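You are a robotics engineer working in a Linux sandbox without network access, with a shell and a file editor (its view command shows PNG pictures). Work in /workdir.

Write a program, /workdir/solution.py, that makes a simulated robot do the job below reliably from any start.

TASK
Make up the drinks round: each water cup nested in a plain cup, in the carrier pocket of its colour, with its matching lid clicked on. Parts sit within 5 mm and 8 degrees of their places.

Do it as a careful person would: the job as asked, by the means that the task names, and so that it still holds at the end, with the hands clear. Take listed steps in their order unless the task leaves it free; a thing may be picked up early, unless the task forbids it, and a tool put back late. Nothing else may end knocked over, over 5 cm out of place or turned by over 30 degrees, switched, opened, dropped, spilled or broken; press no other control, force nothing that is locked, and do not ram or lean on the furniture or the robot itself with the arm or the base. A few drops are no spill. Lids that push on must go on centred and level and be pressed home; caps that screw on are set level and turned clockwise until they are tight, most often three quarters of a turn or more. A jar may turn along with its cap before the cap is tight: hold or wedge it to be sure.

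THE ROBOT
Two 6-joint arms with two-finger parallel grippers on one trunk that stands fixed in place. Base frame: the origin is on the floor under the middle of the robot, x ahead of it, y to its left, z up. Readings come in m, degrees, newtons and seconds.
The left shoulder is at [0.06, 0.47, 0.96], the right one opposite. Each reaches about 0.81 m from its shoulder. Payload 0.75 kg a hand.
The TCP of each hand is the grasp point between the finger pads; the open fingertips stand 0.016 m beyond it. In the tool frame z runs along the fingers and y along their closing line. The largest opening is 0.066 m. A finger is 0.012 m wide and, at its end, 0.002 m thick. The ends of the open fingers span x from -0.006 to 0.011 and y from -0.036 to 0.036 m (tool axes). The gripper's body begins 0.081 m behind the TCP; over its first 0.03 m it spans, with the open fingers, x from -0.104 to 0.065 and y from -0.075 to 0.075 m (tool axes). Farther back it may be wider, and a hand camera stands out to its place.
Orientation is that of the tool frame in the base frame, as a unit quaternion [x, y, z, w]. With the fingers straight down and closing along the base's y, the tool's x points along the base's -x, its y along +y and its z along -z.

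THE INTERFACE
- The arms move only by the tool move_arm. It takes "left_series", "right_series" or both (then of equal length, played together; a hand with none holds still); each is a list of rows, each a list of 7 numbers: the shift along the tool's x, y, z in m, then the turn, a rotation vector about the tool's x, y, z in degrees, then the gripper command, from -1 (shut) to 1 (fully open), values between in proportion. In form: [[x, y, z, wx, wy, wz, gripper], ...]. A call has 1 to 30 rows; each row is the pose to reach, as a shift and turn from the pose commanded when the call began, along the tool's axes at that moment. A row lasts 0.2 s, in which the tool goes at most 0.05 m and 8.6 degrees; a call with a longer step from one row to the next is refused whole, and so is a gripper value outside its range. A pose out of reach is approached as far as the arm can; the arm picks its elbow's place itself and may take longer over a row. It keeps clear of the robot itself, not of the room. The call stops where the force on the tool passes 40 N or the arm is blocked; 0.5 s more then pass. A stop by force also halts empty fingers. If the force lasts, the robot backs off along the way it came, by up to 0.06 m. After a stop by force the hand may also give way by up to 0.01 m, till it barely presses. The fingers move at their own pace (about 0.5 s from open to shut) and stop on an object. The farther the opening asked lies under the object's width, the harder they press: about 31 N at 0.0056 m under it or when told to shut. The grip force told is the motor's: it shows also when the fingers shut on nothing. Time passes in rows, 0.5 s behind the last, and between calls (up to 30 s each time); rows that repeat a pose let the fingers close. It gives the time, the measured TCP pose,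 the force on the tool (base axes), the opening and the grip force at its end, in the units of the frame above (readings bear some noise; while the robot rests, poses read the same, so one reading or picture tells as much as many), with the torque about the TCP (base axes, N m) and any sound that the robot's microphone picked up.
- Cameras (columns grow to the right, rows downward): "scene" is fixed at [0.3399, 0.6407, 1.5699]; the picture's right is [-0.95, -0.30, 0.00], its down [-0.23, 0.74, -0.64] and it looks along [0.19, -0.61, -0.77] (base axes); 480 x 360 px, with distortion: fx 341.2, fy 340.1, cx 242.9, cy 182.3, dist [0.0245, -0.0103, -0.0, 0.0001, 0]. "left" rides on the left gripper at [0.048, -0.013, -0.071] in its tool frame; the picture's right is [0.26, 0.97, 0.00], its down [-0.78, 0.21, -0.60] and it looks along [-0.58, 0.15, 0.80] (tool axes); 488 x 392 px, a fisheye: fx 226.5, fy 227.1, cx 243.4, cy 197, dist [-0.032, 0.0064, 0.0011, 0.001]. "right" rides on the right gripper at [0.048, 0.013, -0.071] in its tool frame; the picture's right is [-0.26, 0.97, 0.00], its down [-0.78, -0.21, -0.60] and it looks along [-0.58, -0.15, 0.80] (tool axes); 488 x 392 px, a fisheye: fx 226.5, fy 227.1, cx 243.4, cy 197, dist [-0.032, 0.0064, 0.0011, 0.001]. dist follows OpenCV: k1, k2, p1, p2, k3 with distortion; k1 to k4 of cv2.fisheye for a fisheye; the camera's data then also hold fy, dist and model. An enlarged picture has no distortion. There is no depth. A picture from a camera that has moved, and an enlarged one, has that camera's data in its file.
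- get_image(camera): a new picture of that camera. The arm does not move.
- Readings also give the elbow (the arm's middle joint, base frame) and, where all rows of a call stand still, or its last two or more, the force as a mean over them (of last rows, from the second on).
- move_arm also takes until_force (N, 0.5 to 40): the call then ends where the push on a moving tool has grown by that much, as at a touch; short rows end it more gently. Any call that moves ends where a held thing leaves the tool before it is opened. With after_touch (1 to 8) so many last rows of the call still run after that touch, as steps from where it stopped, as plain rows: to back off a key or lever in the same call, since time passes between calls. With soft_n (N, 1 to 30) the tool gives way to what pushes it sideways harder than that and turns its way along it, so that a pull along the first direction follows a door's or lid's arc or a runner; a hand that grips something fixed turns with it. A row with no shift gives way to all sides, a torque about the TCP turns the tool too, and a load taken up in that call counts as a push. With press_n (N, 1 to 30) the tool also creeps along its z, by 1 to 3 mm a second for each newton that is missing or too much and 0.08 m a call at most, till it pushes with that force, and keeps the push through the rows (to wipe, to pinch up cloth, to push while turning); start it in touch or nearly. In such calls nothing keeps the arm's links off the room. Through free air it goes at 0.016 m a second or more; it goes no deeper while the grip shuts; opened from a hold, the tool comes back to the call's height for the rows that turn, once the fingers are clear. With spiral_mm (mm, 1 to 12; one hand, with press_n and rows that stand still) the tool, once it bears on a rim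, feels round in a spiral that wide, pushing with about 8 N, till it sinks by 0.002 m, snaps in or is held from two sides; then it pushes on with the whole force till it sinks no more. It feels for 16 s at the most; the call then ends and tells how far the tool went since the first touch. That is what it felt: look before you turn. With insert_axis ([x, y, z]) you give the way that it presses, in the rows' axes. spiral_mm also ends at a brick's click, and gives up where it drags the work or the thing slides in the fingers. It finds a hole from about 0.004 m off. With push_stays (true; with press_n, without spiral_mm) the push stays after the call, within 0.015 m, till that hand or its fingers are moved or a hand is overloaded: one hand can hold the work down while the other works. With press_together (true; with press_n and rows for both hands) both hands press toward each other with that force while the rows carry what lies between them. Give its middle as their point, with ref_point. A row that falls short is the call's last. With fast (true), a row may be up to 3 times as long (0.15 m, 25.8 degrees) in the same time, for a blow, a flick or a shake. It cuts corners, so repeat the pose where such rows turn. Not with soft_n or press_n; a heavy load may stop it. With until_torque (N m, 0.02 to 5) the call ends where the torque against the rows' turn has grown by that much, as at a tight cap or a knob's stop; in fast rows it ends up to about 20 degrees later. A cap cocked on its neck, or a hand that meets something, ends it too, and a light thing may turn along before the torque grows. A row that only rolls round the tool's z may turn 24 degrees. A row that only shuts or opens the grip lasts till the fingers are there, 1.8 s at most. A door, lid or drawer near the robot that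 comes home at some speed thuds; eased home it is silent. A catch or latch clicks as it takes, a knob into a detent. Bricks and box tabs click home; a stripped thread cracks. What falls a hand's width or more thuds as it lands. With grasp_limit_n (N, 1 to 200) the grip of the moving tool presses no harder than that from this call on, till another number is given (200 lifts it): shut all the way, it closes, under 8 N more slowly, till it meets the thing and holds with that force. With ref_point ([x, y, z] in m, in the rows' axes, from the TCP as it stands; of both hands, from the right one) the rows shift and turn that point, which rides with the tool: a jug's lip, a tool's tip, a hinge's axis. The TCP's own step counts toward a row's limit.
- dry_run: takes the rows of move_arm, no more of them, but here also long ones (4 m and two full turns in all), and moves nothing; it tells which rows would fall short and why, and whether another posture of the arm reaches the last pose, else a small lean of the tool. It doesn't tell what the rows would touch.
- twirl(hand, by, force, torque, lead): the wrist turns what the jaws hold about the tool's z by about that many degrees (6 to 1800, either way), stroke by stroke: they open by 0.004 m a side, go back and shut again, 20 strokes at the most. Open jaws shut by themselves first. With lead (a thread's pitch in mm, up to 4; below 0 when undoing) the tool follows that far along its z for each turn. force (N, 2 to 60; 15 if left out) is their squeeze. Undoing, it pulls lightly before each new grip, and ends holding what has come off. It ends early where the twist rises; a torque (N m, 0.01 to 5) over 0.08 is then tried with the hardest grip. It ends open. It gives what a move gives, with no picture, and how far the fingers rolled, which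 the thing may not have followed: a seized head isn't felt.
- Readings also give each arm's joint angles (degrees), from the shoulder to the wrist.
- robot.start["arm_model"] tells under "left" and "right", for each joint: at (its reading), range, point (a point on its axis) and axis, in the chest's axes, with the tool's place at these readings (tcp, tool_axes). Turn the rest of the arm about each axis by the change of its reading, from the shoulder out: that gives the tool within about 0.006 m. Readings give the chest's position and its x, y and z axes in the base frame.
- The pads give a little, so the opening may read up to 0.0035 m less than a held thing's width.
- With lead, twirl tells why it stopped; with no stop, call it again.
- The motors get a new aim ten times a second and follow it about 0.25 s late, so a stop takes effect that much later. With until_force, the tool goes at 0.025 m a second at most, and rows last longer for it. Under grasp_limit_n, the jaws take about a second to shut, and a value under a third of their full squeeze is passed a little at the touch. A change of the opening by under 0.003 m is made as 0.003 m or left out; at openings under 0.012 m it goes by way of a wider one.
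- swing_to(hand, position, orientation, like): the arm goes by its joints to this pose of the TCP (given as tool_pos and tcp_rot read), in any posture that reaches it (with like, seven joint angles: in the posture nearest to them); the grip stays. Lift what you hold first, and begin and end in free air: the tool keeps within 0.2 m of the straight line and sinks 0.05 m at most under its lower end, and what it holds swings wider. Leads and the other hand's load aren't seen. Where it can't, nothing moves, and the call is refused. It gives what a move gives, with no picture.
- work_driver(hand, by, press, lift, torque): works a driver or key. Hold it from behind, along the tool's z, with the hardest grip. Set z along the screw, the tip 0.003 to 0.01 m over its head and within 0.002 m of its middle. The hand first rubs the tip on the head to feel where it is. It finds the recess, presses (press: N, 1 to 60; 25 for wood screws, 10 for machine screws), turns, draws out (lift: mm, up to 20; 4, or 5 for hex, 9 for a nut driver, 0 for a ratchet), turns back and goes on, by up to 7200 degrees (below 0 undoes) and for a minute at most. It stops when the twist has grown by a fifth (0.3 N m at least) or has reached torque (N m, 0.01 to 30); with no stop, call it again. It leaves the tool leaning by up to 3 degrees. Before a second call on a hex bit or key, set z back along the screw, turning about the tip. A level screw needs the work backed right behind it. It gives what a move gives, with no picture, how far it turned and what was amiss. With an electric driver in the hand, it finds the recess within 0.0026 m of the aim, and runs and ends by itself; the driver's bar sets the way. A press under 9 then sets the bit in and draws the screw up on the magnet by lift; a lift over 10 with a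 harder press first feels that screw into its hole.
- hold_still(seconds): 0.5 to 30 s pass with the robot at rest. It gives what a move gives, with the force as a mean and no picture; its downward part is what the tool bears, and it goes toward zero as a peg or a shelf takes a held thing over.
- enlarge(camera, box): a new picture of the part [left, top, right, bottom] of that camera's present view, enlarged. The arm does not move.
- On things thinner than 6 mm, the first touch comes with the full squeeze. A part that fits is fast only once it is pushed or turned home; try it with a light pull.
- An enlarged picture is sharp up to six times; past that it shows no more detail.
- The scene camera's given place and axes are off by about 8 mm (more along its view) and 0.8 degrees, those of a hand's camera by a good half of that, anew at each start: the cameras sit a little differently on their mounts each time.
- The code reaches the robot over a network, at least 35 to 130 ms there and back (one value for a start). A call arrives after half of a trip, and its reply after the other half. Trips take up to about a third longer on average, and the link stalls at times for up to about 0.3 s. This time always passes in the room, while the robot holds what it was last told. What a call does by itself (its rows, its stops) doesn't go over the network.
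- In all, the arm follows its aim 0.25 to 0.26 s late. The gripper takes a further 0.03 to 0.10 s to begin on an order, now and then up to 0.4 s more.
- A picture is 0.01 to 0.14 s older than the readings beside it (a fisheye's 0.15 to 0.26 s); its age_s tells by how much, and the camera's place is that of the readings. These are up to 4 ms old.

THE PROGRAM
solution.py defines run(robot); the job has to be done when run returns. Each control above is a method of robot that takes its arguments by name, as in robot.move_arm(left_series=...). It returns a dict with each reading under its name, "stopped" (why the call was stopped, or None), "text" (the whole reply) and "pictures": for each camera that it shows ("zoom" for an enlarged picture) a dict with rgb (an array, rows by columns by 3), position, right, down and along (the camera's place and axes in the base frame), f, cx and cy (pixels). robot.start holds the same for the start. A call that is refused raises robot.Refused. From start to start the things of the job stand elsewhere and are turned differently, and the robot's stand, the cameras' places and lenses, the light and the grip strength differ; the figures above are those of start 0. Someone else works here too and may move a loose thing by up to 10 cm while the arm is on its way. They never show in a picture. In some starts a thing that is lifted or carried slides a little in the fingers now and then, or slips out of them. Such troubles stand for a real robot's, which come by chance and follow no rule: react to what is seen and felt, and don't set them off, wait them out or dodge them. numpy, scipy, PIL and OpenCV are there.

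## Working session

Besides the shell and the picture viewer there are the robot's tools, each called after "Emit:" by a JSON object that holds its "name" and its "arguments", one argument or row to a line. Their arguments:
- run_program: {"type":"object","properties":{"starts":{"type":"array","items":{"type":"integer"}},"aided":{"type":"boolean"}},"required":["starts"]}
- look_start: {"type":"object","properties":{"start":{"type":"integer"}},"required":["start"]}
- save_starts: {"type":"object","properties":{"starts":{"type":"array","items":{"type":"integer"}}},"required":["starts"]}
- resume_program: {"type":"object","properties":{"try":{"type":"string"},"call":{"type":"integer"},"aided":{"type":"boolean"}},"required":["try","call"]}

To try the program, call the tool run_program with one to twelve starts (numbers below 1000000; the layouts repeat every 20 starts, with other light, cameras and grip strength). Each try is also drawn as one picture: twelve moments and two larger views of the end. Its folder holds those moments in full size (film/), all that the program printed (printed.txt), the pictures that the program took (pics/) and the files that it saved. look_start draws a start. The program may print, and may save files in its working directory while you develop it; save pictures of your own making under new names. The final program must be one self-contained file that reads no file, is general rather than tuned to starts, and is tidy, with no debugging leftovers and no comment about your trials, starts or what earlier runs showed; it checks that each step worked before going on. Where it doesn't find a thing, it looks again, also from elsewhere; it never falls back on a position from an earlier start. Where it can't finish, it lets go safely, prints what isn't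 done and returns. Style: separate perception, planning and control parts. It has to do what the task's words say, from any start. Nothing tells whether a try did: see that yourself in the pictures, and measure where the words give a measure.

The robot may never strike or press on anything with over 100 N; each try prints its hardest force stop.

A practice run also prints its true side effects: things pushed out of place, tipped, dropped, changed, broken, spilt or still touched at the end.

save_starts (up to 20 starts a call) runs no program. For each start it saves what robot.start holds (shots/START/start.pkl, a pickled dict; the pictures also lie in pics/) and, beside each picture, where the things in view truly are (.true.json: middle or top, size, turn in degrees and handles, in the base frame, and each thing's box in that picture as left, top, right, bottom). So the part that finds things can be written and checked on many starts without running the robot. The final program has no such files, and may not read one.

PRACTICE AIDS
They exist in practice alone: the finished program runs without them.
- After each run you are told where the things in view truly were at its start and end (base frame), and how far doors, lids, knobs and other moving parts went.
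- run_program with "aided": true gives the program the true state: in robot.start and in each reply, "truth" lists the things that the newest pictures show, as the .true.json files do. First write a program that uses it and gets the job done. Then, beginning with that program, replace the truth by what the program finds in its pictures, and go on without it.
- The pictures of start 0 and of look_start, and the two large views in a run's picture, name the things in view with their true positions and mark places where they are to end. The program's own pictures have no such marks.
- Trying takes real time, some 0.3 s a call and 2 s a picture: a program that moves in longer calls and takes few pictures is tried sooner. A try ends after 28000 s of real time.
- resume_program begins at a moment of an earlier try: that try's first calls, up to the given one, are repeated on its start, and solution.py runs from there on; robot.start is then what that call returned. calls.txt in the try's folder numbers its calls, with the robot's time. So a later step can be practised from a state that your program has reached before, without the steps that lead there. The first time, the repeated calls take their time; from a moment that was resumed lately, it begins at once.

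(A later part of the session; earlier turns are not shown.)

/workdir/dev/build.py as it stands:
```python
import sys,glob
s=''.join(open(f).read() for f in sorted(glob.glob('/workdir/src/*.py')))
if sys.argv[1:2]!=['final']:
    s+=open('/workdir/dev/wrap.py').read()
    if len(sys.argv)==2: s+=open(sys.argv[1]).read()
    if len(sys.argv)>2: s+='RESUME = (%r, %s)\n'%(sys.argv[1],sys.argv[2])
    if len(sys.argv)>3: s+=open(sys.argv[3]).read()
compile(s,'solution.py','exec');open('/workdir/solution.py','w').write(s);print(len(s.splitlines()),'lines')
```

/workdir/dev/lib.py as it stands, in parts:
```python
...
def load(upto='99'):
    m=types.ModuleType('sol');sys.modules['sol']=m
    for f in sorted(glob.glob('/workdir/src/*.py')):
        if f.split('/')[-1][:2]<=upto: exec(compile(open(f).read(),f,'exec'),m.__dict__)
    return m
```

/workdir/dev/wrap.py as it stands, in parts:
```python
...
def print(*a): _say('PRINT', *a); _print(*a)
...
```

Emit:
{"name": "run_program", "arguments": {
  "starts": [51,59,111,113,115,119],
  "aided": true
}}

```text
start 51: the program ran to its end; ended at 1003 s after 474 calls; force stops 0; side effects: none; picture: runs/049_start51/film.png
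truly, at the start (base frame, m): cup carrier middle [0.587, -0.072, 0.771], turned -90.0 degrees; plain cup middle [0.67, 0.08, 0.786], turned 10.0 degrees; water cup middle [0.453, -0.394, 0.786], turned 77.0 degrees; plain cup middle [0.674, 0.258, 0.786], turned 98.0 degrees; water cup middle [0.54, -0.236, 0.786], turned -11.0 degrees; plain cup middle [0.541, 0.126, 0.786], turned -90.0 degrees; water cup middle [0.598, -0.356, 0.786], turned -55.0 degrees; plain cup middle [0.411, 0.169, 0.786], turned 128.0 degrees; water cup middle [0.643, -0.256, 0.786], turned -22.0 degrees; cup lid middle [0.434, -0.118, 0.763], turned -90.0 degrees; cup lid middle [0.433, 0.062, 0.763], turned -90.0 degrees; cup lid middle [0.422, -0.27, 0.763], turned 84.0 degrees; cup lid middle [0.434, -0.028, 0.763], turned -90.0 degrees; drinks tray middle [0.542, -0.072, 0.754], turned -90.0 degrees
truly, at the end (base frame, m): cup carrier middle [0.587, -0.072, 0.771], turned -90.0 degrees; plain cup middle [0.67, 0.08, 0.786], turned 10.0 degrees; water cup middle [0.453, -0.394, 0.786], turned 77.0 degrees; plain cup middle [0.674, 0.258, 0.786], turned 98.0 degrees; water cup middle [0.54, -0.236, 0.786], turned -11.0 degrees; plain cup middle [0.541, 0.126, 0.786], turned -90.0 degrees; water cup middle [0.598, -0.356, 0.786], turned -56.0 degrees; plain cup middle [0.411, 0.169, 0.786], turned 128.0 degrees; water cup middle [0.643, -0.256, 0.786], turned -22.0 degrees; cup lid middle [0.434, -0.118, 0.763], turned -90.0 degrees; cup lid middle [0.443, 0.074, 0.763], turned -91.0 degrees; cup lid middle [0.422, -0.27, 0.763], turned 84.0 degrees; cup lid middle [0.434, -0.028, 0.763], turned -90.0 degrees; drinks tray middle [0.542, -0.072, 0.754], turned -90.0 degrees
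calls 474 looks 107 robot time 1002.4 wall 949

start 59: the program ran to its end; ended at 1009 s after 471 calls; force stops 0; side effects: none; picture: runs/049_start59/film.png
truly, at the start (base frame, m): cup carrier middle [0.548, 0.06, 0.771], turned -90.0 degrees; plain cup middle [0.609, 0.286, 0.786], turned 116.0 degrees; water cup middle [0.517, -0.277, 0.786], turned 95.0 degrees; plain cup middle [0.372, 0.278, 0.786], turned -100.0 degrees; water cup middle [0.369, -0.266, 0.786], turned 5.0 degrees; plain cup middle [0.615, 0.398, 0.786], turned -16.0 degrees; water cup middle [0.626, -0.267, 0.786], turned -110.0 degrees; plain cup middle [0.462, 0.388, 0.786], turned -18.0 degrees; water cup middle [0.595, -0.182, 0.786], turned 86.0 degrees; cup lid middle [0.395, 0.015, 0.763], turned -90.0 degrees; cup lid middle [0.395, 0.195, 0.763], turned -90.0 degrees; cup lid middle [0.468, -0.135, 0.763], turned -92.0 degrees; cup lid middle [0.395, 0.105, 0.763], turned -90.0 degrees; drinks tray middle [0.503, 0.06, 0.754], turned -90.0 degrees
truly, at the end (base frame, m): cup carrier middle [0.548, 0.06, 0.771], turned -90.0 degrees; plain cup middle [0.609, 0.286, 0.786], turned 116.0 degrees; water cup middle [0.517, -0.277, 0.786], turned 95.0 degrees; plain cup middle [0.372, 0.278, 0.786], turned -100.0 degrees; water cup middle [0.37, -0.266, 0.786], turned 5.0 degrees; plain cup middle [0.615, 0.398, 0.786], turned -16.0 degrees; water cup middle [0.626, -0.267, 0.786], turned -110.0 degrees; plain cup middle [0.462, 0.388, 0.786], turned -18.0 degrees; water cup middle [0.595, -0.182, 0.786], turned 86.0 degrees; cup lid middle [0.396, 0.015, 0.763], turned -89.0 degrees; cup lid middle [0.395, 0.195, 0.763], turned -90.0 degrees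; cup lid middle [0.468, -0.135, 0.763], turned -92.0 degrees; cup lid middle [0.406, 0.116, 0.763], turned -87.0 degrees; drinks tray middle [0.503, 0.06, 0.754], turned -90.0 degrees; drinks leaflet middle [0.816, 0.124, 0.883], turned -92.0 degrees
calls 471 looks 104 robot time 1009.3 wall 1008

start 111: the program ran to its end; ended at 998 s after 457 calls; force stops 0; side effects: none; picture: runs/049_start111/film.png
truly, at the start (base frame, m): cup carrier middle [0.587, -0.072, 0.771], turned -90.0 degrees; plain cup middle [0.67, 0.08, 0.786], turned 10.0 degrees; water cup middle [0.453, -0.394, 0.786], turned 77.0 degrees; plain cup middle [0.673, 0.258, 0.786], turned 98.0 degrees; water cup middle [0.54, -0.236, 0.786], turned -11.0 degrees; plain cup middle [0.541, 0.126, 0.786], turned -90.0 degrees; water cup middle [0.599, -0.356, 0.786], turned -55.0 degrees; plain cup middle [0.411, 0.169, 0.786], turned 128.0 degrees; water cup middle [0.643, -0.256, 0.786], turned -22.0 degrees; cup lid middle [0.434, -0.118, 0.763], turned -90.0 degrees; cup lid middle [0.433, 0.062, 0.763], turned -90.0 degrees; cup lid middle [0.422, -0.27, 0.763], turned 84.0 degrees; cup lid middle [0.434, -0.028, 0.763], turned -90.0 degrees; drinks tray middle [0.542, -0.072, 0.754], turned -90.0 degrees
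truly, at the end (base frame, m): cup carrier middle [0.587, -0.072, 0.771], turned -90.0 degrees; plain cup middle [0.67, 0.08, 0.786], turned 10.0 degrees; water cup middle [0.453, -0.394, 0.786], turned 77.0 degrees; plain cup middle [0.673, 0.258, 0.786], turned 98.0 degrees; water cup middle [0.54, -0.236, 0.786], turned -11.0 degrees; plain cup middle [0.541, 0.126, 0.786], turned -90.0 degrees; water cup middle [0.599, -0.356, 0.786], turned -55.0 degrees; plain cup middle [0.411, 0.169, 0.786], turned 128.0 degrees; water cup middle [0.643, -0.256, 0.786], turned -22.0 degrees; cup lid middle [0.434, -0.118, 0.763], turned -90.0 degrees; cup lid middle [0.437, 0.082, 0.763], turned -90.0 degrees; cup lid middle [0.422, -0.27, 0.763], turned 84.0 degrees; cup lid middle [0.434, -0.028, 0.763], turned -90.0 degrees; drinks tray middle [0.542, -0.072, 0.754], turned -90.0 degrees
calls 457 looks 107 robot time 997.4 wall 982

start 113: the program ran to its end; ended at 917 s after 451 calls; force stops 0; side effects: none; picture: runs/049_start113/film.png
truly, at the start (base frame, m): cup carrier middle [0.49, 0.04, 0.771], turned -90.0 degrees; plain cup middle [0.549, 0.217, 0.786], turned -11.0 degrees; water cup middle [0.414, -0.289, 0.786], turned 127.0 degrees; plain cup middle [0.555, 0.354, 0.786], turned -116.0 degrees; water cup middle [0.43, -0.179, 0.786], turned -172.0 degrees; plain cup middle [0.424, 0.21, 0.786], turned 71.0 degrees; water cup middle [0.576, -0.274, 0.786], turned -50.0 degrees; plain cup middle [0.36, 0.306, 0.786], turned 127.0 degrees; water cup middle [0.544, -0.123, 0.786], turned 146.0 degrees; cup lid middle [0.337, -0.006, 0.763], turned -90.0 degrees; cup lid middle [0.322, 0.197, 0.763], turned -128.0 degrees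; cup lid middle [0.324, -0.138, 0.763], turned -144.0 degrees; cup lid middle [0.337, 0.084, 0.763], turned -90.0 degrees; drinks tray middle [0.445, 0.04, 0.754], turned -90.0 degrees
truly, at the end (base frame, m): cup carrier middle [0.49, 0.04, 0.771], turned -90.0 degrees; plain cup middle [0.549, 0.217, 0.786], turned -11.0 degrees; water cup middle [0.414, -0.289, 0.786], turned 127.0 degrees; plain cup middle [0.555, 0.354, 0.786], turned -116.0 degrees; water cup middle [0.43, -0.179, 0.786], turned -172.0 degrees; plain cup middle [0.424, 0.21, 0.786], turned 71.0 degrees; water cup middle [0.576, -0.274, 0.786], turned -50.0 degrees; plain cup middle [0.36, 0.306, 0.786], turned 127.0 degrees; water cup middle [0.544, -0.123, 0.786], turned 146.0 degrees; cup lid middle [0.345, -0.134, 0.763], turned -141.0 degrees; cup lid middle [0.336, 0.085, 0.763], turned -88.0 degrees; drinks tray middle [0.445, 0.04, 0.754], turned -90.0 degrees; drinks leaflet middle [0.77, 0.064, 0.883], turned -102.0 degrees
calls 451 looks 98 robot time 916.7 wall 882

start 115: the program ran to its end; ended at 983 s after 457 calls; force stops 0; side effects: none; picture: runs/049_start115/film.png
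truly, at the start (base frame, m): cup carrier middle [0.487, -0.005, 0.771], turned -90.0 degrees; plain cup middle [0.563, 0.212, 0.786], turned -153.0 degrees; water cup middle [0.319, -0.22, 0.786], turned -91.0 degrees; plain cup middle [0.545, 0.338, 0.786], turned 149.0 degrees; water cup middle [0.42, -0.175, 0.786], turned -86.0 degrees; plain cup middle [0.326, 0.24, 0.786], turned -55.0 degrees; water cup middle [0.499, -0.3, 0.786], turned -118.0 degrees; plain cup middle [0.43, 0.302, 0.786], turned -145.0 degrees; water cup middle [0.563, -0.184, 0.786], turned 65.0 degrees; cup lid middle [0.325, -0.336, 0.763], turned -68.0 degrees; cup lid middle [0.335, 0.131, 0.763], turned -90.0 degrees; cup lid middle [0.324, -0.048, 0.763], turned -66.0 degrees; cup lid middle [0.334, 0.041, 0.763], turned -90.0 degrees; drinks tray middle [0.442, -0.005, 0.754], turned -90.0 degrees
truly, at the end (base frame, m): cup carrier middle [0.487, -0.005, 0.771], turned -90.0 degrees; plain cup middle [0.563, 0.212, 0.786], turned -153.0 degrees; water cup middle [0.319, -0.22, 0.786], turned -91.0 degrees; plain cup middle [0.545, 0.338, 0.786], turned 149.0 degrees; water cup middle [0.42, -0.174, 0.786], turned -86.0 degrees; plain cup middle [0.326, 0.24, 0.786], turned -55.0 degrees; water cup middle [0.499, -0.3, 0.786], turned -118.0 degrees; plain cup middle [0.43, 0.302, 0.786], turned -145.0 degrees; water cup middle [0.563, -0.184, 0.786], turned 65.0 degrees; cup lid middle [0.325, -0.336, 0.763], turned -68.0 degrees; cup lid middle [0.346, 0.153, 0.763], turned -82.0 degrees; cup lid middle [0.324, -0.048, 0.763], turned -66.0 degrees; cup lid middle [0.321, 0.047, 0.763], turned -89.0 degrees; drinks tray middle [0.442, -0.005, 0.754], turned -90.0 degrees
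calls 457 looks 99 robot time 982.6 wall 985

start 119: the program ran to its end; ended at 946 s after 448 calls; force stops 0; side effects: none; picture: runs/049_start119/film.png
truly, at the start (base frame, m): cup carrier middle [0.548, 0.06, 0.771], turned -90.0 degrees; plain cup middle [0.609, 0.286, 0.786], turned 116.0 degrees; water cup middle [0.517, -0.277, 0.786], turned 95.0 degrees; plain cup middle [0.372, 0.278, 0.786], turned -100.0 degrees; water cup middle [0.369, -0.266, 0.786], turned 5.0 degrees; plain cup middle [0.615, 0.398, 0.786], turned -16.0 degrees; water cup middle [0.626, -0.267, 0.786], turned -110.0 degrees; plain cup middle [0.462, 0.388, 0.786], turned -18.0 degrees; water cup middle [0.595, -0.182, 0.786], turned 86.0 degrees; cup lid middle [0.395, 0.015, 0.763], turned -90.0 degrees; cup lid middle [0.395, 0.195, 0.763], turned -90.0 degrees; cup lid middle [0.468, -0.135, 0.763], turned -92.0 degrees; cup lid middle [0.395, 0.105, 0.763], turned -90.0 degrees; drinks tray middle [0.503, 0.06, 0.754], turned -90.0 degrees
truly, at the end (base frame, m): cup carrier middle [0.548, 0.06, 0.771], turned -90.0 degrees; plain cup middle [0.609, 0.286, 0.786], turned 116.0 degrees; plain cup middle [0.372, 0.278, 0.786], turned -100.0 degrees; water cup middle [0.369, -0.266, 0.786], turned 5.0 degrees; plain cup middle [0.615, 0.398, 0.786], turned -16.0 degrees; water cup middle [0.626, -0.267, 0.786], turned -110.0 degrees; plain cup middle [0.462, 0.388, 0.786], turned -18.0 degrees; water cup middle [0.595, -0.182, 0.786], turned 86.0 degrees; cup lid middle [0.413, 0.025, 0.763], turned -94.0 degrees; cup lid middle [0.395, 0.195, 0.763], turned -90.0 degrees; cup lid middle [0.468, -0.135, 0.763], turned -92.0 degrees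; cup lid middle [0.383, 0.11, 0.763], turned -89.0 degrees; drinks tray middle [0.503, 0.06, 0.754], turned -90.0 degrees; drinks leaflet middle [0.816, 0.124, 0.883], turned -92.0 degrees
calls 448 looks 101 robot time 945.7 wall 933
```

```bash
cd /workdir && python3 - <<'E'
import json,glob,numpy as np
G={True:[],False:[]}
for f in sorted(glob.glob('runs/049_*/slides.json')):
    print(f)
    for name,deep,tilt,res,seen,tr in json.load(open(f)):
        if seen: G[deep].append(seen[0][2])
        ops=[t[2]*1000 for t in tr]
        ev=[(i,round(ops[i]-ops[i-1],1)) for i in range(1,len(ops)) if abs(ops[i]-ops[i-1])>0.15]
        if ev or res!='ok': print('  ',name,deep,tilt,res[-50:],seen,round(ops[0],1) if ops else '',ev)
for k in G: print(k,len(G[k]),np.round(np.percentile(G[k],[0,10,50,90,100]),1))
E
```

```text
runs/049_start111/slides.json
   blue lid False 36 ok [[1.2, 1.8, 25.8], [0.7, 1.3, 30.0]] 49.6 [(7, -1.4)]
   blue lid True 36 ok [[0.4, 0.7, 24.3], [0.5, 0.8, 25.8]] 49.8 [(8, -0.5)]
   blue lid False 36 ok [[0.3, 0.8, 25.9], [0.4, 0.4, 27.2]] 49.6 [(9, -0.6)]
   blue lid False 36 ok [[-0.3, -0.1, 28.6], [-0.1, -0.3, 30.1]] 48.7 [(8, -0.5)]
   blue lid True 36 ok [[-1.0, -1.4, 24.6], [-1.1, -1.5, 24.6]] 50.1 [(2, -0.3)]
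   blue lid True 36 ok [[0.2, 0.4, 25.2], [0.2, 0.3, 26.5]] 49.8 [(8, -0.5)]
   blue lid True 36 ok [[-0.5, -0.8, 25.9], [-0.5, -0.7, 29.5]] 49.6 [(3, -0.6), (8, -0.8)]
   blue lid False 36 ok [[-0.0, -0.2, 26.9], [-0.2, -0.0, 28.2]] 49.3 [(4, -0.6)]
   blue lid True 36 ok [[-0.5, -0.8, 24.4], [-0.5, -0.6, 28.0]] 50.1 [(9, -0.5), (11, -0.9)]
   blue lid False 36 ok [[-0.1, 0.1, 26.2], [-0.2, 0.0, 28.7]] 49.3 [(2, -0.6), (6, -0.3)]
runs/049_start113/slides.json
Traceback (most recent call last):
  File "<stdin>", line 5, in <module>
ValueError: too many values to unpack (expected 6)
```

```bash
cd /workdir && python3 - <<'E'
import json,glob,numpy as np
G={True:[],False:[]}
for f in sorted(glob.glob('runs/049_*/slides.json'))[1:]:
    print(f)
    for row in json.load(open(f)):
        name,deep,tilt=row[:3]; res=' '.join(row[3:-2]); seen,tr=row[-2:]
        if seen: G[deep].append(seen[0][2])
        ops=[t[2]*1000 for t in tr]
        ev=[(i,round(ops[i]-ops[i-1],1)) for i in range(1,len(ops)) if abs(ops[i]-ops[i-1])>0.15]
        if ev or res!='ok': print('  ',name,deep,tilt,res[-90:],[s[2] for s in seen],round(ops[0],1) if ops else '',ev)
for k in G: print(k,len(G[k]),np.round(np.percentile(G[k],[0,10,50,90,100]),1))
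E
```

```text
runs/049_start113/slides.json
   green lid False 36 ow 9 (left hand): the held thing left the tool; the commanded pose is now the measured one [25.6, 32.1] 49.4 [(3, -0.4), (7, -0.6), (9, -0.4), (10, -0.4), (13, -8.4)]
   red lid True 36 ok [24.2, 26.7] 50.0 [(2, -0.8)]
   red lid False 36 ok [26.2, 29.4] 49.2 [(6, -0.4), (11, -0.6)]
   red lid True 36 ok [24.3, 24.3] 50.0 [(7, -0.2)]
   red lid True 36 ok [24.2, 24.1] 50.0 [(2, -0.2)]
   red lid False 36 ok [25.4, 26.9] 49.6 [(5, -0.6)]
   red lid False 36 ok [26.1, 27.7] 49.2 [(5, -0.4)]
   red lid True 36 ok [24.1, 29.8] 50.0 [(2, -0.2), (3, -0.4), (4, -1.4)]
   red lid False 36 ow 7 (left hand): the held thing left the tool; the commanded pose is now the measured one [25.2] 49.6 [(8, -9.8)]
   blue lid True 36 ow 6 (left hand): the held thing left the tool; the commanded pose is now the measured one [24.2] 50.8 [(9, -11.6)]
   yellow lid False 36 ok [26.6, 28.3] 49.8 [(3, -0.6)]
runs/049_start115/slides.json
   blue lid False 36 ok [25.9, 25.9] 50.4 [(7, -0.3)]
   blue lid True 36 ok [24.5, 25.9] 50.7 [(5, -0.9)]
   blue lid True 36 ok [26.5, 26.9] 49.8 [(1, -0.6)]
   blue lid True 36 ok [24.9, 26.9] 49.8 [(8, -0.6)]
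   blue lid True 36 ok [24.8, 26.9] 49.8 [(11, -0.6)]
   yellow lid False 36 w 5 (right hand): the held thing left the tool; the commanded pose is now the measured one [24.8] 49.8 [(8, -10.8)]
   blue lid True 36 ok [24.4, 27.2] 50.1 [(2, -1.2)]
   blue lid False 36 ok [27.0, 31.7] 49.2 [(4, -0.6), (9, -1.2)]
   blue lid True 36 something is in the way of the right hand []  []
runs/049_start119/slides.json
   yellow lid False 36  12 (right hand): the held thing left the tool; the commanded pose is now the measured one [25.0] 49.8 [(9, -8.4)]
   red lid True 36 ok [24.0, 25.4] 49.8 [(6, -0.3)]
   red lid False 36 ok [25.8, 27.4] 49.2 [(3, -0.3)]
   red lid True 36 ok [24.2, 28.2] 49.8 [(3, -0.3), (6, -0.9)]
   red lid False 36 ok [25.8, 27.7] 49.5 [(5, -0.3), (6, -0.6)]
   red lid True 36 ok [24.0, 24.0] 50.1 [(9, -0.3)]
   red lid False 36 ok [25.6, 28.3] 49.5 [(6, -0.6), (11, -0.3)]
   red lid True 36 ok [24.0, 31.0] 49.8 [(3, -0.3), (4, -0.9), (11, -0.9)]
runs/049_start51/slides.json
   blue lid False 36 ok [27.3, 28.9] 49.9 [(1, -0.8), (11, -0.3)]
   blue lid True 36 ok [24.9, 26.9] 49.9 [(5, -0.8)]
   blue lid True 36 ok [24.9, 26.8] 49.9 [(8, -0.8)]
   blue lid False 36 ok [25.0, 26.6] 49.9 [(10, -0.8)]
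runs/049_start59/slides.json
   yellow lid False 36 ok [25.8, 27.1] 49.8 [(10, -0.8)]
   yellow lid False 36 ok [24.6, 25.8] 50.2 [(10, -0.4)]
   yellow lid False 36 ok [25.9, 29.4] 49.4 [(3, -0.4), (5, -0.7)]
   yellow lid False 36 ok [25.7, 28.1] 49.8 [(10, -1.2)]
   yellow lid False 36 ok [27.0, 29.1] 49.4 [(4, -0.8)]
   red lid False 36 ok [26.6, 28.4] 49.4 [(5, -0.8)]
   yellow lid True 36 ok [24.6, 26.4] 49.8 [(9, -0.4)]
True 39 [24.  24.1 24.6 25.1 26.5]
False 40 [24.5 25.  25.9 27.  28.4]
```

```bash
cd /workdir && python3 dev/build.py final && awk 'length>100' solution.py | wc -l && cp solution.py dev/final_v3.py && grep -n -i -E "truth|debug|open\(|pickle|TODO" solution.py; python3 -m pyflakes solution.py 2>&1 | head
```

```text
1921 lines
0
python3.13: No module named pyflakes
```

Emit:
{"name": "run_program", "arguments": {
  "starts": [120,121,122,123,124,125,126,127,128,129,130,131]
}}

```text
start 120: the program ran to its end; ended at 643 s after 341 calls; force stops 0; side effects: none; picture: runs/050_start120/film.png
truly, at the start (base frame, m): cup carrier middle [0.579, 0.005, 0.771], turned -87.0 degrees; plain cup middle [0.642, 0.281, 0.786], turned -171.0 degrees; water cup middle [0.526, -0.237, 0.786], turned 39.0 degrees; plain cup middle [0.577, 0.372, 0.786], turned -165.0 degrees; water cup middle [0.412, -0.281, 0.786], turned 9.0 degrees; plain cup middle [0.404, 0.285, 0.786], turned 178.0 degrees; water cup middle [0.641, -0.277, 0.786], turned 31.0 degrees; plain cup middle [0.441, 0.379, 0.786], turned -153.0 degrees; water cup middle [0.616, -0.162, 0.786], turned -177.0 degrees; cup lid middle [0.512, 0.167, 0.763], turned -91.0 degrees; cup lid middle [0.423, 0.193, 0.763], turned -89.0 degrees; cup lid middle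 [0.428, -0.077, 0.763], turned -89.0 degrees; cup lid middle [0.425, 0.103, 0.763], turned -89.0 degrees; drinks tray middle [0.534, 0.06, 0.754], turned -89.0 degrees
truly, at the end (base frame, m): cup carrier middle [0.578, 0.005, 0.771], turned -87.0 degrees; plain cup middle [0.622, 0.053, 0.79], turned 167.0 degrees; water cup middle [0.622, 0.053, 0.803], turned 77.0 degrees; plain cup middle [0.625, -0.038, 0.79], turned 140.0 degrees; water cup middle [0.625, -0.038, 0.803], turned 14.0 degrees; plain cup middle [0.534, -0.044, 0.79], turned 158.0 degrees; plain cup middle [0.53, 0.048, 0.79], turned 176.0 degrees; water cup middle [0.534, -0.044, 0.802], turned -166.0 degrees; cup lid middle [0.622, 0.053, 0.838], turned -88.0 degrees; cup lid middle [0.625, -0.038, 0.838], turned -89.0 degrees; cup lid middle [0.53, 0.048, 0.837], turned -88.0 degrees; cup lid middle [0.534, -0.044, 0.838], turned -88.0 degrees
The round is made up.

start 121: the program ran to its end; ended at 497 s after 280 calls; force stops 0; side effects: none; picture: runs/050_start121/film.png
truly, at the start (base frame, m): cup carrier middle [0.53, 0.013, 0.771], turned -89.0 degrees; plain cup middle [0.6, 0.162, 0.786], turned -15.0 degrees; water cup middle [0.39, -0.295, 0.786], turned 2.0 degrees; plain cup middle [0.512, 0.31, 0.786], turned 140.0 degrees; water cup middle [0.476, -0.211, 0.786], turned -72.0 degrees; plain cup middle [0.471, 0.184, 0.786], turned -161.0 degrees; water cup middle [0.544, -0.314, 0.786], turned -3.0 degrees; plain cup middle [0.396, 0.291, 0.786], turned 164.0 degrees; water cup middle [0.577, -0.144, 0.786], turned -84.0 degrees; cup lid middle [0.377, -0.034, 0.763], turned -89.0 degrees; cup lid middle [0.374, 0.146, 0.763], turned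 -89.0 degrees; cup lid middle [0.372, -0.178, 0.763], turned -165.0 degrees; cup lid middle [0.376, 0.056, 0.763], turned -89.0 degrees; drinks tray middle [0.485, 0.013, 0.754], turned -89.0 degrees
truly, at the end (base frame, m): cup carrier middle [0.531, 0.016, 0.771], turned -90.0 degrees; plain cup middle [0.576, 0.063, 0.79], turned -9.0 degrees; water cup middle [0.576, 0.063, 0.803], turned 45.0 degrees; plain cup middle [0.484, 0.061, 0.79], turned 107.0 degrees; water cup middle [0.576, -0.03, 0.803], turned -83.0 degrees; plain cup middle [0.484, -0.032, 0.79], turned -179.0 degrees; water cup middle [0.484, 0.061, 0.802], turned 35.0 degrees; plain cup middle [0.576, -0.03, 0.79], turned 133.0 degrees; water cup middle [0.484, -0.032, 0.804], turned -73.0 degrees; cup lid middle [0.576, 0.063, 0.838], turned -90.0 degrees; cup lid middle [0.576, -0.03, 0.838], turned -90.0 degrees; cup lid middle [0.484, 0.061, 0.837], turned -90.0 degrees; cup lid middle [0.484, -0.032, 0.84], turned -88.0 degrees
Setback: the plain cup has moved
The round is made up.

start 122: the program ran to its end; ended at 569 s after 319 calls; force stops 0; side effects: none; picture: runs/050_start122/film.png
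truly, at the start (base frame, m): cup carrier middle [0.476, -0.055, 0.771], turned -90.0 degrees; plain cup middle [0.526, 0.097, 0.786], turned 154.0 degrees; water cup middle [0.367, -0.342, 0.786], turned 7.0 degrees; plain cup middle [0.504, 0.25, 0.786], turned -90.0 degrees; water cup middle [0.387, -0.256, 0.786], turned -90.0 degrees; plain cup middle [0.297, 0.21, 0.786], turned -8.0 degrees; water cup middle [0.495, -0.394, 0.786], turned -112.0 degrees; plain cup middle [0.412, 0.253, 0.786], turned 134.0 degrees; water cup middle [0.549, -0.259, 0.786], turned 127.0 degrees; cup lid middle [0.319, 0.098, 0.763], turned 48.0 degrees; cup lid middle [0.424, 0.13, 0.763], turned 179.0 degrees; cup lid middle [0.323, -0.191, 0.763], turned -90.0 degrees; cup lid middle [0.322, -0.011, 0.763], turned -90.0 degrees; drinks tray middle [0.431, -0.055, 0.754], turned -90.0 degrees
truly, at the end (base frame, m): cup carrier middle [0.476, -0.055, 0.771], turned -90.0 degrees; plain cup middle [0.521, -0.007, 0.79], turned 144.0 degrees; plain cup middle [0.429, -0.01, 0.79], turned -118.0 degrees; water cup middle [0.521, -0.1, 0.805], turned -82.0 degrees; plain cup middle [0.521, -0.1, 0.79], turned -39.0 degrees; water cup middle [0.429, -0.01, 0.802], turned -82.0 degrees; plain cup middle [0.43, -0.102, 0.79], turned 96.0 degrees; water cup middle [0.43, -0.102, 0.802], turned 150.0 degrees; cup lid middle [0.521, -0.007, 0.84], turned -94.0 degrees; cup lid middle [0.521, -0.1, 0.841], turned -89.0 degrees; cup lid middle [0.429, -0.01, 0.838], turned -89.0 degrees; cup lid middle [0.43, -0.102, 0.837], turned -89.0 degrees
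Setback: the plain cup has moved
The round is made up.

start 123: the program ran to its end; ended at 522 s after 301 calls; force stops 0; side effects: none; picture: runs/050_start123/film.png
truly, at the start (base frame, m): cup carrier middle [0.532, -0.056, 0.771], turned -91.0 degrees; plain cup middle [0.616, 0.184, 0.786], turned 170.0 degrees; water cup middle [0.405, -0.352, 0.786], turned 26.0 degrees; plain cup middle [0.612, 0.278, 0.786], turned 62.0 degrees; water cup middle [0.469, -0.254, 0.786], turned 37.0 degrees; plain cup middle [0.498, 0.191, 0.786], turned 40.0 degrees; water cup middle [0.58, -0.367, 0.786], turned -64.0 degrees; plain cup middle [0.383, 0.27, 0.786], turned -35.0 degrees; water cup middle [0.603, -0.269, 0.786], turned -153.0 degrees; cup lid middle [0.378, -0.097, 0.763], turned -91.0 degrees; cup lid middle [0.382, 0.083, 0.763], turned -91.0 degrees; cup lid middle [0.375, -0.187, 0.763], turned -91.0 degrees; cup lid middle [0.38, -0.007, 0.763], turned -91.0 degrees; drinks tray middle [0.487, -0.055, 0.754], turned -91.0 degrees
truly, at the end (base frame, m): cup carrier middle [0.532, -0.056, 0.771], turned -91.0 degrees; plain cup middle [0.486, -0.008, 0.79], turned 151.0 degrees; water cup middle [0.578, -0.012, 0.803], turned 53.0 degrees; plain cup middle [0.578, -0.012, 0.79], turned 35.0 degrees; water cup middle [0.576, -0.103, 0.803], turned 50.0 degrees; plain cup middle [0.576, -0.103, 0.79], turned 14.0 degrees; water cup middle [0.486, -0.008, 0.802], turned -29.0 degrees; plain cup middle [0.484, -0.102, 0.79], turned -61.0 degrees; water cup middle [0.484, -0.102, 0.802], turned -133.0 degrees; cup lid middle [0.578, -0.012, 0.838], turned -92.0 degrees; cup lid middle [0.576, -0.103, 0.838], turned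 -92.0 degrees; cup lid middle [0.486, -0.008, 0.838], turned -89.0 degrees; cup lid middle [0.484, -0.102, 0.837], turned -90.0 degrees
The round is made up.

start 124: the program ran to its end; ended at 496 s after 288 calls; force stops 0; side effects: none; picture: runs/050_start124/film.png
truly, at the start (base frame, m): cup carrier middle [0.548, 0.013, 0.771], turned -90.0 degrees; plain cup middle [0.604, 0.187, 0.786], turned 77.0 degrees; water cup middle [0.422, -0.262, 0.786], turned 173.0 degrees; plain cup middle [0.544, 0.291, 0.786], turned -124.0 degrees; water cup middle [0.457, -0.186, 0.786], turned -90.0 degrees; plain cup middle [0.484, 0.167, 0.786], turned 2.0 degrees; water cup middle [0.574, -0.319, 0.786], turned 125.0 degrees; plain cup middle [0.392, 0.344, 0.786], turned 50.0 degrees; water cup middle [0.631, -0.138, 0.786], turned -178.0 degrees; cup lid middle [0.395, -0.031, 0.763], turned -90.0 degrees; cup lid middle [0.386, 0.188, 0.763], turned -67.0 degrees; cup lid middle [0.394, -0.121, 0.763], turned -90.0 degrees; cup lid middle [0.395, 0.059, 0.763], turned -90.0 degrees; drinks tray middle [0.503, 0.013, 0.754], turned -90.0 degrees
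truly, at the end (base frame, m): cup carrier middle [0.548, 0.013, 0.771], turned -90.0 degrees; plain cup middle [0.594, 0.06, 0.79], turned 67.0 degrees; water cup middle [0.594, 0.06, 0.803], turned -167.0 degrees; plain cup middle [0.502, 0.061, 0.79], turned -146.0 degrees; water cup middle [0.595, -0.032, 0.803], turned -84.0 degrees; plain cup middle [0.5, -0.033, 0.79], turned -9.0 degrees; water cup middle [0.502, 0.061, 0.802], turned 160.0 degrees; plain cup middle [0.595, -0.032, 0.79], turned 24.0 degrees; water cup middle [0.5, -0.033, 0.802], turned -171.0 degrees; cup lid middle [0.594, 0.06, 0.838], turned -91.0 degrees; cup lid middle [0.595, -0.032, 0.838], turned -90.0 degrees; cup lid middle [0.502, 0.061, 0.837], turned -90.0 degrees; cup lid middle [0.5, -0.033, 0.838], turned -90.0 degrees
The round is made up.

start 125: the program ran to its end; ended at 581 s after 334 calls; force stops 0; side effects: none; picture: runs/050_start125/film.png
truly, at the start (base frame, m): cup carrier middle [0.482, -0.074, 0.771], turned -92.0 degrees; plain cup middle [0.543, 0.145, 0.786], turned -75.0 degrees; water cup middle [0.332, -0.371, 0.786], turned -166.0 degrees; plain cup middle [0.423, 0.253, 0.786], turned 167.0 degrees; water cup middle [0.426, -0.334, 0.786], turned -39.0 degrees; plain cup middle [0.455, 0.148, 0.786], turned -107.0 degrees; water cup middle [0.54, -0.407, 0.786], turned -12.0 degrees; plain cup middle [0.34, 0.229, 0.786], turned 178.0 degrees; water cup middle [0.503, -0.226, 0.786], turned 93.0 degrees; cup lid middle [0.328, -0.113, 0.763], turned -92.0 degrees; cup lid middle [0.334, 0.067, 0.763], turned -92.0 degrees; cup lid middle [0.313, -0.278, 0.763], turned -92.0 degrees; cup lid middle [0.331, -0.023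, 0.763], turned -92.0 degrees; drinks tray middle [0.437, -0.072, 0.754], turned -92.0 degrees; drinks leaflet middle [0.763, -0.166, 0.883], turned -84.0 degrees
truly, at the end (base frame, m): cup carrier middle [0.482, -0.074, 0.771], turned -92.0 degrees; plain cup middle [0.528, -0.03, 0.79], turned -90.0 degrees; water cup middle [0.528, -0.03, 0.803], turned -144.0 degrees; plain cup middle [0.433, -0.119, 0.79], turned 131.0 degrees; water cup middle [0.525, -0.122, 0.804], turned -18.0 degrees; plain cup middle [0.437, -0.027, 0.79], turned -121.0 degrees; water cup middle [0.437, -0.027, 0.803], turned 23.0 degrees; plain cup middle [0.525, -0.122, 0.79], turned 146.0 degrees; water cup middle [0.433, -0.119, 0.802], turned 113.0 degrees; cup lid middle [0.528, -0.03, 0.838], turned -92.0 degrees; cup lid middle [0.525, -0.122, 0.84], turned -89.0 degrees; cup lid middle [0.437, -0.027, 0.838], turned -92.0 degrees; cup lid middle [0.433, -0.119, 0.838], turned -91.0 degrees
The round is made up.

start 126: the program ran to its end; ended at 538 s after 299 calls; force stops 0; side effects: none; picture: runs/050_start126/film.png
truly, at the start (base frame, m): cup carrier middle [0.49, -0.069, 0.771], turned -89.0 degrees; plain cup middle [0.52, 0.08, 0.786], turned -142.0 degrees; water cup middle [0.404, -0.375, 0.786], turned -89.0 degrees; plain cup middle [0.477, 0.27, 0.786], turned -93.0 degrees; water cup middle [0.318, -0.367, 0.786], turned 80.0 degrees; plain cup middle [0.397, 0.13, 0.786], turned -89.0 degrees; water cup middle [0.582, -0.385, 0.786], turned -45.0 degrees; plain cup middle [0.31, 0.17, 0.786], turned 94.0 degrees; water cup middle [0.568, -0.258, 0.786], turned -124.0 degrees; cup lid middle [0.337, -0.116, 0.763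], turned -89.0 degrees; cup lid middle [0.335, 0.064, 0.763], turned -89.0 degrees; cup lid middle [0.424, -0.261, 0.763], turned 43.0 degrees; cup lid middle [0.336, -0.026, 0.763], turned -89.0 degrees; drinks tray middle [0.445, -0.07, 0.754], turned -89.0 degrees; drinks leaflet middle [0.726, -0.039, 0.883], turned -89.0 degrees
truly, at the end (base frame, m): cup carrier middle [0.49, -0.069, 0.771], turned -89.0 degrees; plain cup middle [0.442, -0.024, 0.79], turned -151.0 degrees; water cup middle [0.535, -0.024, 0.803], turned -57.0 degrees; plain cup middle [0.444, -0.117, 0.79], turned -124.0 degrees; water cup middle [0.537, -0.116, 0.803], turned 86.0 degrees; plain cup middle [0.537, -0.116, 0.79], turned -112.0 degrees; water cup middle [0.442, -0.024, 0.803], turned -7.0 degrees; plain cup middle [0.535, -0.024, 0.79], turned 69.0 degrees; water cup middle [0.444, -0.117, 0.802], turned -106.0 degrees; cup lid middle [0.535, -0.024, 0.838], turned -89.0 degrees; cup lid middle [0.537, -0.116, 0.838], turned -88.0 degrees; cup lid middle [0.442, -0.024, 0.838], turned -89.0 degrees; cup lid middle [0.444, -0.117, 0.837], turned -88.0 degrees
The round is made up.

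start 127: the program ran to its end; ended at 581 s after 332 calls; force stops 0; side effects: none; picture: runs/050_start127/film.png
truly, at the start (base frame, m): cup carrier middle [0.535, -0.115, 0.771], turned -91.0 degrees; plain cup middle [0.568, 0.085, 0.786], turned -91.0 degrees; water cup middle [0.43, -0.445, 0.786], turned 93.0 degrees; plain cup middle [0.593, 0.22, 0.786], turned -140.0 degrees; water cup middle [0.377, -0.346, 0.786], turned -26.0 degrees; plain cup middle [0.383, 0.104, 0.786], turned 11.0 degrees; water cup middle [0.533, -0.397, 0.786], turned -177.0 degrees; plain cup middle [0.389, 0.223, 0.786], turned -34.0 degrees; water cup middle [0.556, -0.283, 0.786], turned 80.0 degrees; cup lid middle [0.381, -0.158, 0.763], turned -91.0 degrees; cup lid middle [0.384, 0.022, 0.763], turned -91.0 degrees; cup lid middle [0.38, -0.248, 0.763], turned -91.0 degrees; cup lid middle [0.382, -0.068, 0.763], turned -91.0 degrees; drinks tray middle [0.49, -0.114, 0.754], turned -91.0 degrees
truly, at the end (base frame, m): cup carrier middle [0.534, -0.115, 0.771], turned -91.0 degrees; plain cup middle [0.579, -0.161, 0.79], turned -149.0 degrees; water cup middle [0.58, -0.07, 0.805], turned 125.0 degrees; plain cup middle [0.488, -0.069, 0.79], turned -165.0 degrees; water cup middle [0.579, -0.161, 0.803], turned -23.0 degrees; plain cup middle [0.58, -0.07, 0.79], turned -8.0 degrees; water cup middle [0.488, -0.069, 0.803], turned -147.0 degrees; plain cup middle [0.487, -0.161, 0.79], turned -61.0 degrees; water cup middle [0.487, -0.161, 0.802], turned 100.0 degrees; cup lid middle [0.58, -0.07, 0.841], turned -91.0 degrees; cup lid middle [0.579, -0.161, 0.838], turned -91.0 degrees; cup lid middle [0.488, -0.069, 0.838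], turned -91.0 degrees; cup lid middle [0.487, -0.161, 0.838], turned -92.0 degrees; drinks tray middle [0.49, -0.114, 0.754], turned -91.0 degrees
The round is made up.

start 128: the program ran to its end; ended at 544 s after 304 calls; force stops 0; side effects: none; picture: runs/050_start128/film.png
truly, at the start (base frame, m): cup carrier middle [0.532, -0.083, 0.771], turned -91.0 degrees; plain cup middle [0.589, 0.095, 0.786], turned 1.0 degrees; water cup middle [0.349, -0.354, 0.786], turned 106.0 degrees; plain cup middle [0.561, 0.235, 0.786], turned 75.0 degrees; water cup middle [0.517, -0.388, 0.786], turned -96.0 degrees; plain cup middle [0.446, 0.119, 0.786], turned -91.0 degrees; water cup middle [0.614, -0.384, 0.786], turned -63.0 degrees; plain cup middle [0.465, 0.239, 0.786], turned -42.0 degrees; water cup middle [0.612, -0.23, 0.786], turned -86.0 degrees; cup lid middle [0.378, -0.125, 0.763], turned -91.0 degrees; cup lid middle [0.382, 0.055, 0.763], turned -91.0 degrees; cup lid middle [0.377, -0.215, 0.763], turned -91.0 degrees; cup lid middle [0.38, -0.035, 0.763], turned -91.0 degrees; drinks tray middle [0.487, -0.082, 0.754], turned -91.0 degrees
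truly, at the end (base frame, m): cup carrier middle [0.532, -0.083, 0.771], turned -91.0 degrees; plain cup middle [0.487, -0.037, 0.79], turned -27.0 degrees; water cup middle [0.579, -0.038, 0.803], turned 123.0 degrees; plain cup middle [0.485, -0.13, 0.79], turned 46.0 degrees; water cup middle [0.577, -0.13, 0.803], turned -77.0 degrees; plain cup middle [0.579, -0.038, 0.79], turned -111.0 degrees; water cup middle [0.487, -0.037, 0.802], turned -27.0 degrees; plain cup middle [0.577, -0.13, 0.79], turned -77.0 degrees; water cup middle [0.485, -0.13, 0.802], turned -80.0 degrees; cup lid middle [0.579, -0.038, 0.838], turned -91.0 degrees; cup lid middle [0.577, -0.13, 0.838], turned -92.0 degrees; cup lid middle [0.487, -0.037, 0.838], turned -90.0 degrees; cup lid middle [0.485, -0.13, 0.838], turned -90.0 degrees
Setback: the plain cup has moved
The round is made up.

start 129: the program ran to its end; ended at 514 s after 294 calls; force stops 0; side effects: none; picture: runs/050_start129/film.png
truly, at the start (base frame, m): cup carrier middle [0.496, 0.0, 0.771], turned -89.0 degrees; plain cup middle [0.556, 0.155, 0.786], turned 44.0 degrees; water cup middle [0.325, -0.249, 0.786], turned -165.0 degrees; plain cup middle [0.554, 0.301, 0.786], turned -19.0 degrees; water cup middle [0.409, -0.201, 0.786], turned -89.0 degrees; plain cup middle [0.422, 0.229, 0.786], turned 93.0 degrees; water cup middle [0.548, -0.278, 0.786], turned -16.0 degrees; plain cup middle [0.324, 0.304, 0.786], turned -147.0 degrees; water cup middle [0.506, -0.167, 0.786], turned -5.0 degrees; cup lid middle [0.343, -0.047, 0.763], turned -89.0 degrees; cup lid middle [0.34, 0.133, 0.763], turned -89.0 degrees; cup lid middle [0.345, -0.137, 0.763], turned -89.0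 degrees; cup lid middle [0.342, 0.043, 0.763], turned -89.0 degrees; drinks tray middle [0.451, -0.001, 0.754], turned -89.0 degrees
truly, at the end (base frame, m): cup carrier middle [0.495, 0.0, 0.771], turned -89.0 degrees; plain cup middle [0.541, 0.047, 0.79], turned 34.0 degrees; water cup middle [0.541, 0.047, 0.804], turned -149.0 degrees; plain cup middle [0.448, 0.043, 0.79], turned -46.0 degrees; water cup middle [0.543, -0.047, 0.803], turned -89.0 degrees; plain cup middle [0.449, -0.048, 0.79], turned 78.0 degrees; water cup middle [0.448, 0.043, 0.804], turned 9.0 degrees; plain cup middle [0.543, -0.047, 0.79], turned -161.0 degrees; water cup middle [0.449, -0.048, 0.802], turned 6.0 degrees; cup lid middle [0.541, 0.047, 0.84], turned -87.0 degrees; cup lid middle [0.543, -0.047, 0.838], turned -88.0 degrees; cup lid middle [0.448, 0.043, 0.839], turned -90.0 degrees; cup lid middle [0.449, -0.048, 0.837], turned -89.0 degrees
Setback: the green lid has moved
The round is made up.

start 130: the program ran to its end; ended at 721 s after 415 calls; force stops 0; side effects: spilled 6 ml or g; something was spilt; picture: runs/050_start130/film.png
truly, at the start (base frame, m): cup carrier middle [0.586, -0.052, 0.771], turned -88.0 degrees; plain cup middle [0.617, 0.132, 0.786], turned -89.0 degrees; water cup middle [0.495, -0.341, 0.786], turned 130.0 degrees; plain cup middle [0.587, 0.279, 0.786], turned 46.0 degrees; water cup middle [0.54, -0.228, 0.786], turned 109.0 degrees; plain cup middle [0.523, 0.139, 0.786], turned -107.0 degrees; water cup middle [0.591, -0.35, 0.786], turned -116.0 degrees; plain cup middle [0.473, 0.285, 0.786], turned 90.0 degrees; water cup middle [0.654, -0.248, 0.786], turned -105.0 degrees; cup lid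 middle [0.435, -0.103, 0.763], turned -88.0 degrees; cup lid middle [0.415, 0.182, 0.763], turned -4.0 degrees; cup lid middle [0.439, -0.193, 0.763], turned -88.0 degrees; cup lid middle [0.432, -0.013, 0.763], turned -88.0 degrees; drinks tray middle [0.541, -0.054, 0.754], turned -88.0 degrees
truly, at the end (base frame, m): cup carrier middle [0.586, -0.052, 0.771], turned -88.0 degrees; plain cup middle [0.538, -0.009, 0.79], turned -101.0 degrees; water cup middle [0.63, -0.006, 0.803], turned 148.0 degrees; plain cup middle [0.542, -0.101, 0.79], turned -3.0 degrees; water cup middle [0.632, -0.096, 0.803], turned 107.0 degrees; plain cup middle [0.632, -0.096, 0.79], turned -145.0 degrees; water cup middle [0.538, -0.009, 0.802], turned -83.0 degrees; plain cup middle [0.63, -0.006, 0.79], turned 76.0 degrees; water cup middle [0.542, -0.101, 0.802], turned -75.0 degrees; cup lid middle [0.63, -0.006, 0.838], turned -88.0 degrees; cup lid middle [0.632, -0.096, 0.838], turned -89.0 degrees; cup lid middle [0.538, -0.009, 0.838], turned -85.0 degrees; cup lid middle [0.542, -0.101, 0.838], turned -87.0 degrees
Setback: the plain cup is not in the fingers as it should be
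Setback: the right arm was stopped: stopped in row 10 (right hand): the held thing left the tool; the commanded pose is now the measured one
Setback: the right arm was stopped: stopped in row 11 (right hand): the held thing left the tool; the commanded pose is now the measured one
The round is made up.

start 131: the program ran to its end; ended at 650 s after 368 calls; force stops 0; side effects: none; picture: runs/050_start131/film.png
truly, at the start (base frame, m): cup carrier middle [0.587, -0.072, 0.771], turned -90.0 degrees; plain cup middle [0.67, 0.08, 0.786], turned 10.0 degrees; water cup middle [0.453, -0.394, 0.786], turned 77.0 degrees; plain cup middle [0.674, 0.258, 0.786], turned 98.0 degrees; water cup middle [0.54, -0.236, 0.786], turned -11.0 degrees; plain cup middle [0.541, 0.126, 0.786], turned -90.0 degrees; water cup middle [0.598, -0.356, 0.786], turned -55.0 degrees; plain cup middle [0.411, 0.169, 0.786], turned 128.0 degrees; water cup middle [0.643, -0.256, 0.786], turned -22.0 degrees; cup lid middle [0.434, -0.118, 0.763], turned -90.0 degrees; cup lid middle [0.433, 0.062, 0.763], turned -90.0 degrees; cup lid middle [0.422, -0.27, 0.763], turned 84.0 degrees; cup lid middle [0.434, -0.028, 0.763], turned -90.0 degrees; drinks tray middle [0.542, -0.072, 0.754], turned -90.0 degrees
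truly, at the end (base frame, m): cup carrier middle [0.587, -0.072, 0.771], turned -90.0 degrees; plain cup middle [0.541, -0.12, 0.79], turned -25.0 degrees; water cup middle [0.632, -0.026, 0.803], turned 104.0 degrees; plain cup middle [0.542, -0.027, 0.79], turned 66.0 degrees; water cup middle [0.632, -0.119, 0.803], turned -2.0 degrees; plain cup middle [0.632, -0.119, 0.79], turned -110.0 degrees; water cup middle [0.542, -0.027, 0.803], turned -24.0 degrees; plain cup middle [0.632, -0.026, 0.79], turned 104.0 degrees; water cup middle [0.541, -0.12, 0.802], turned -7.0 degrees; cup lid middle [0.632, -0.026, 0.838], turned -89.0 degrees; cup lid middle [0.632, -0.119, 0.838], turned -89.0 degrees; cup lid middle [0.542, -0.027, 0.839], turned -91.0 degrees; cup lid middle [0.541, -0.12, 0.837], turned -91.0 degrees
Setback: the plain cup has moved
The round is made up.
```

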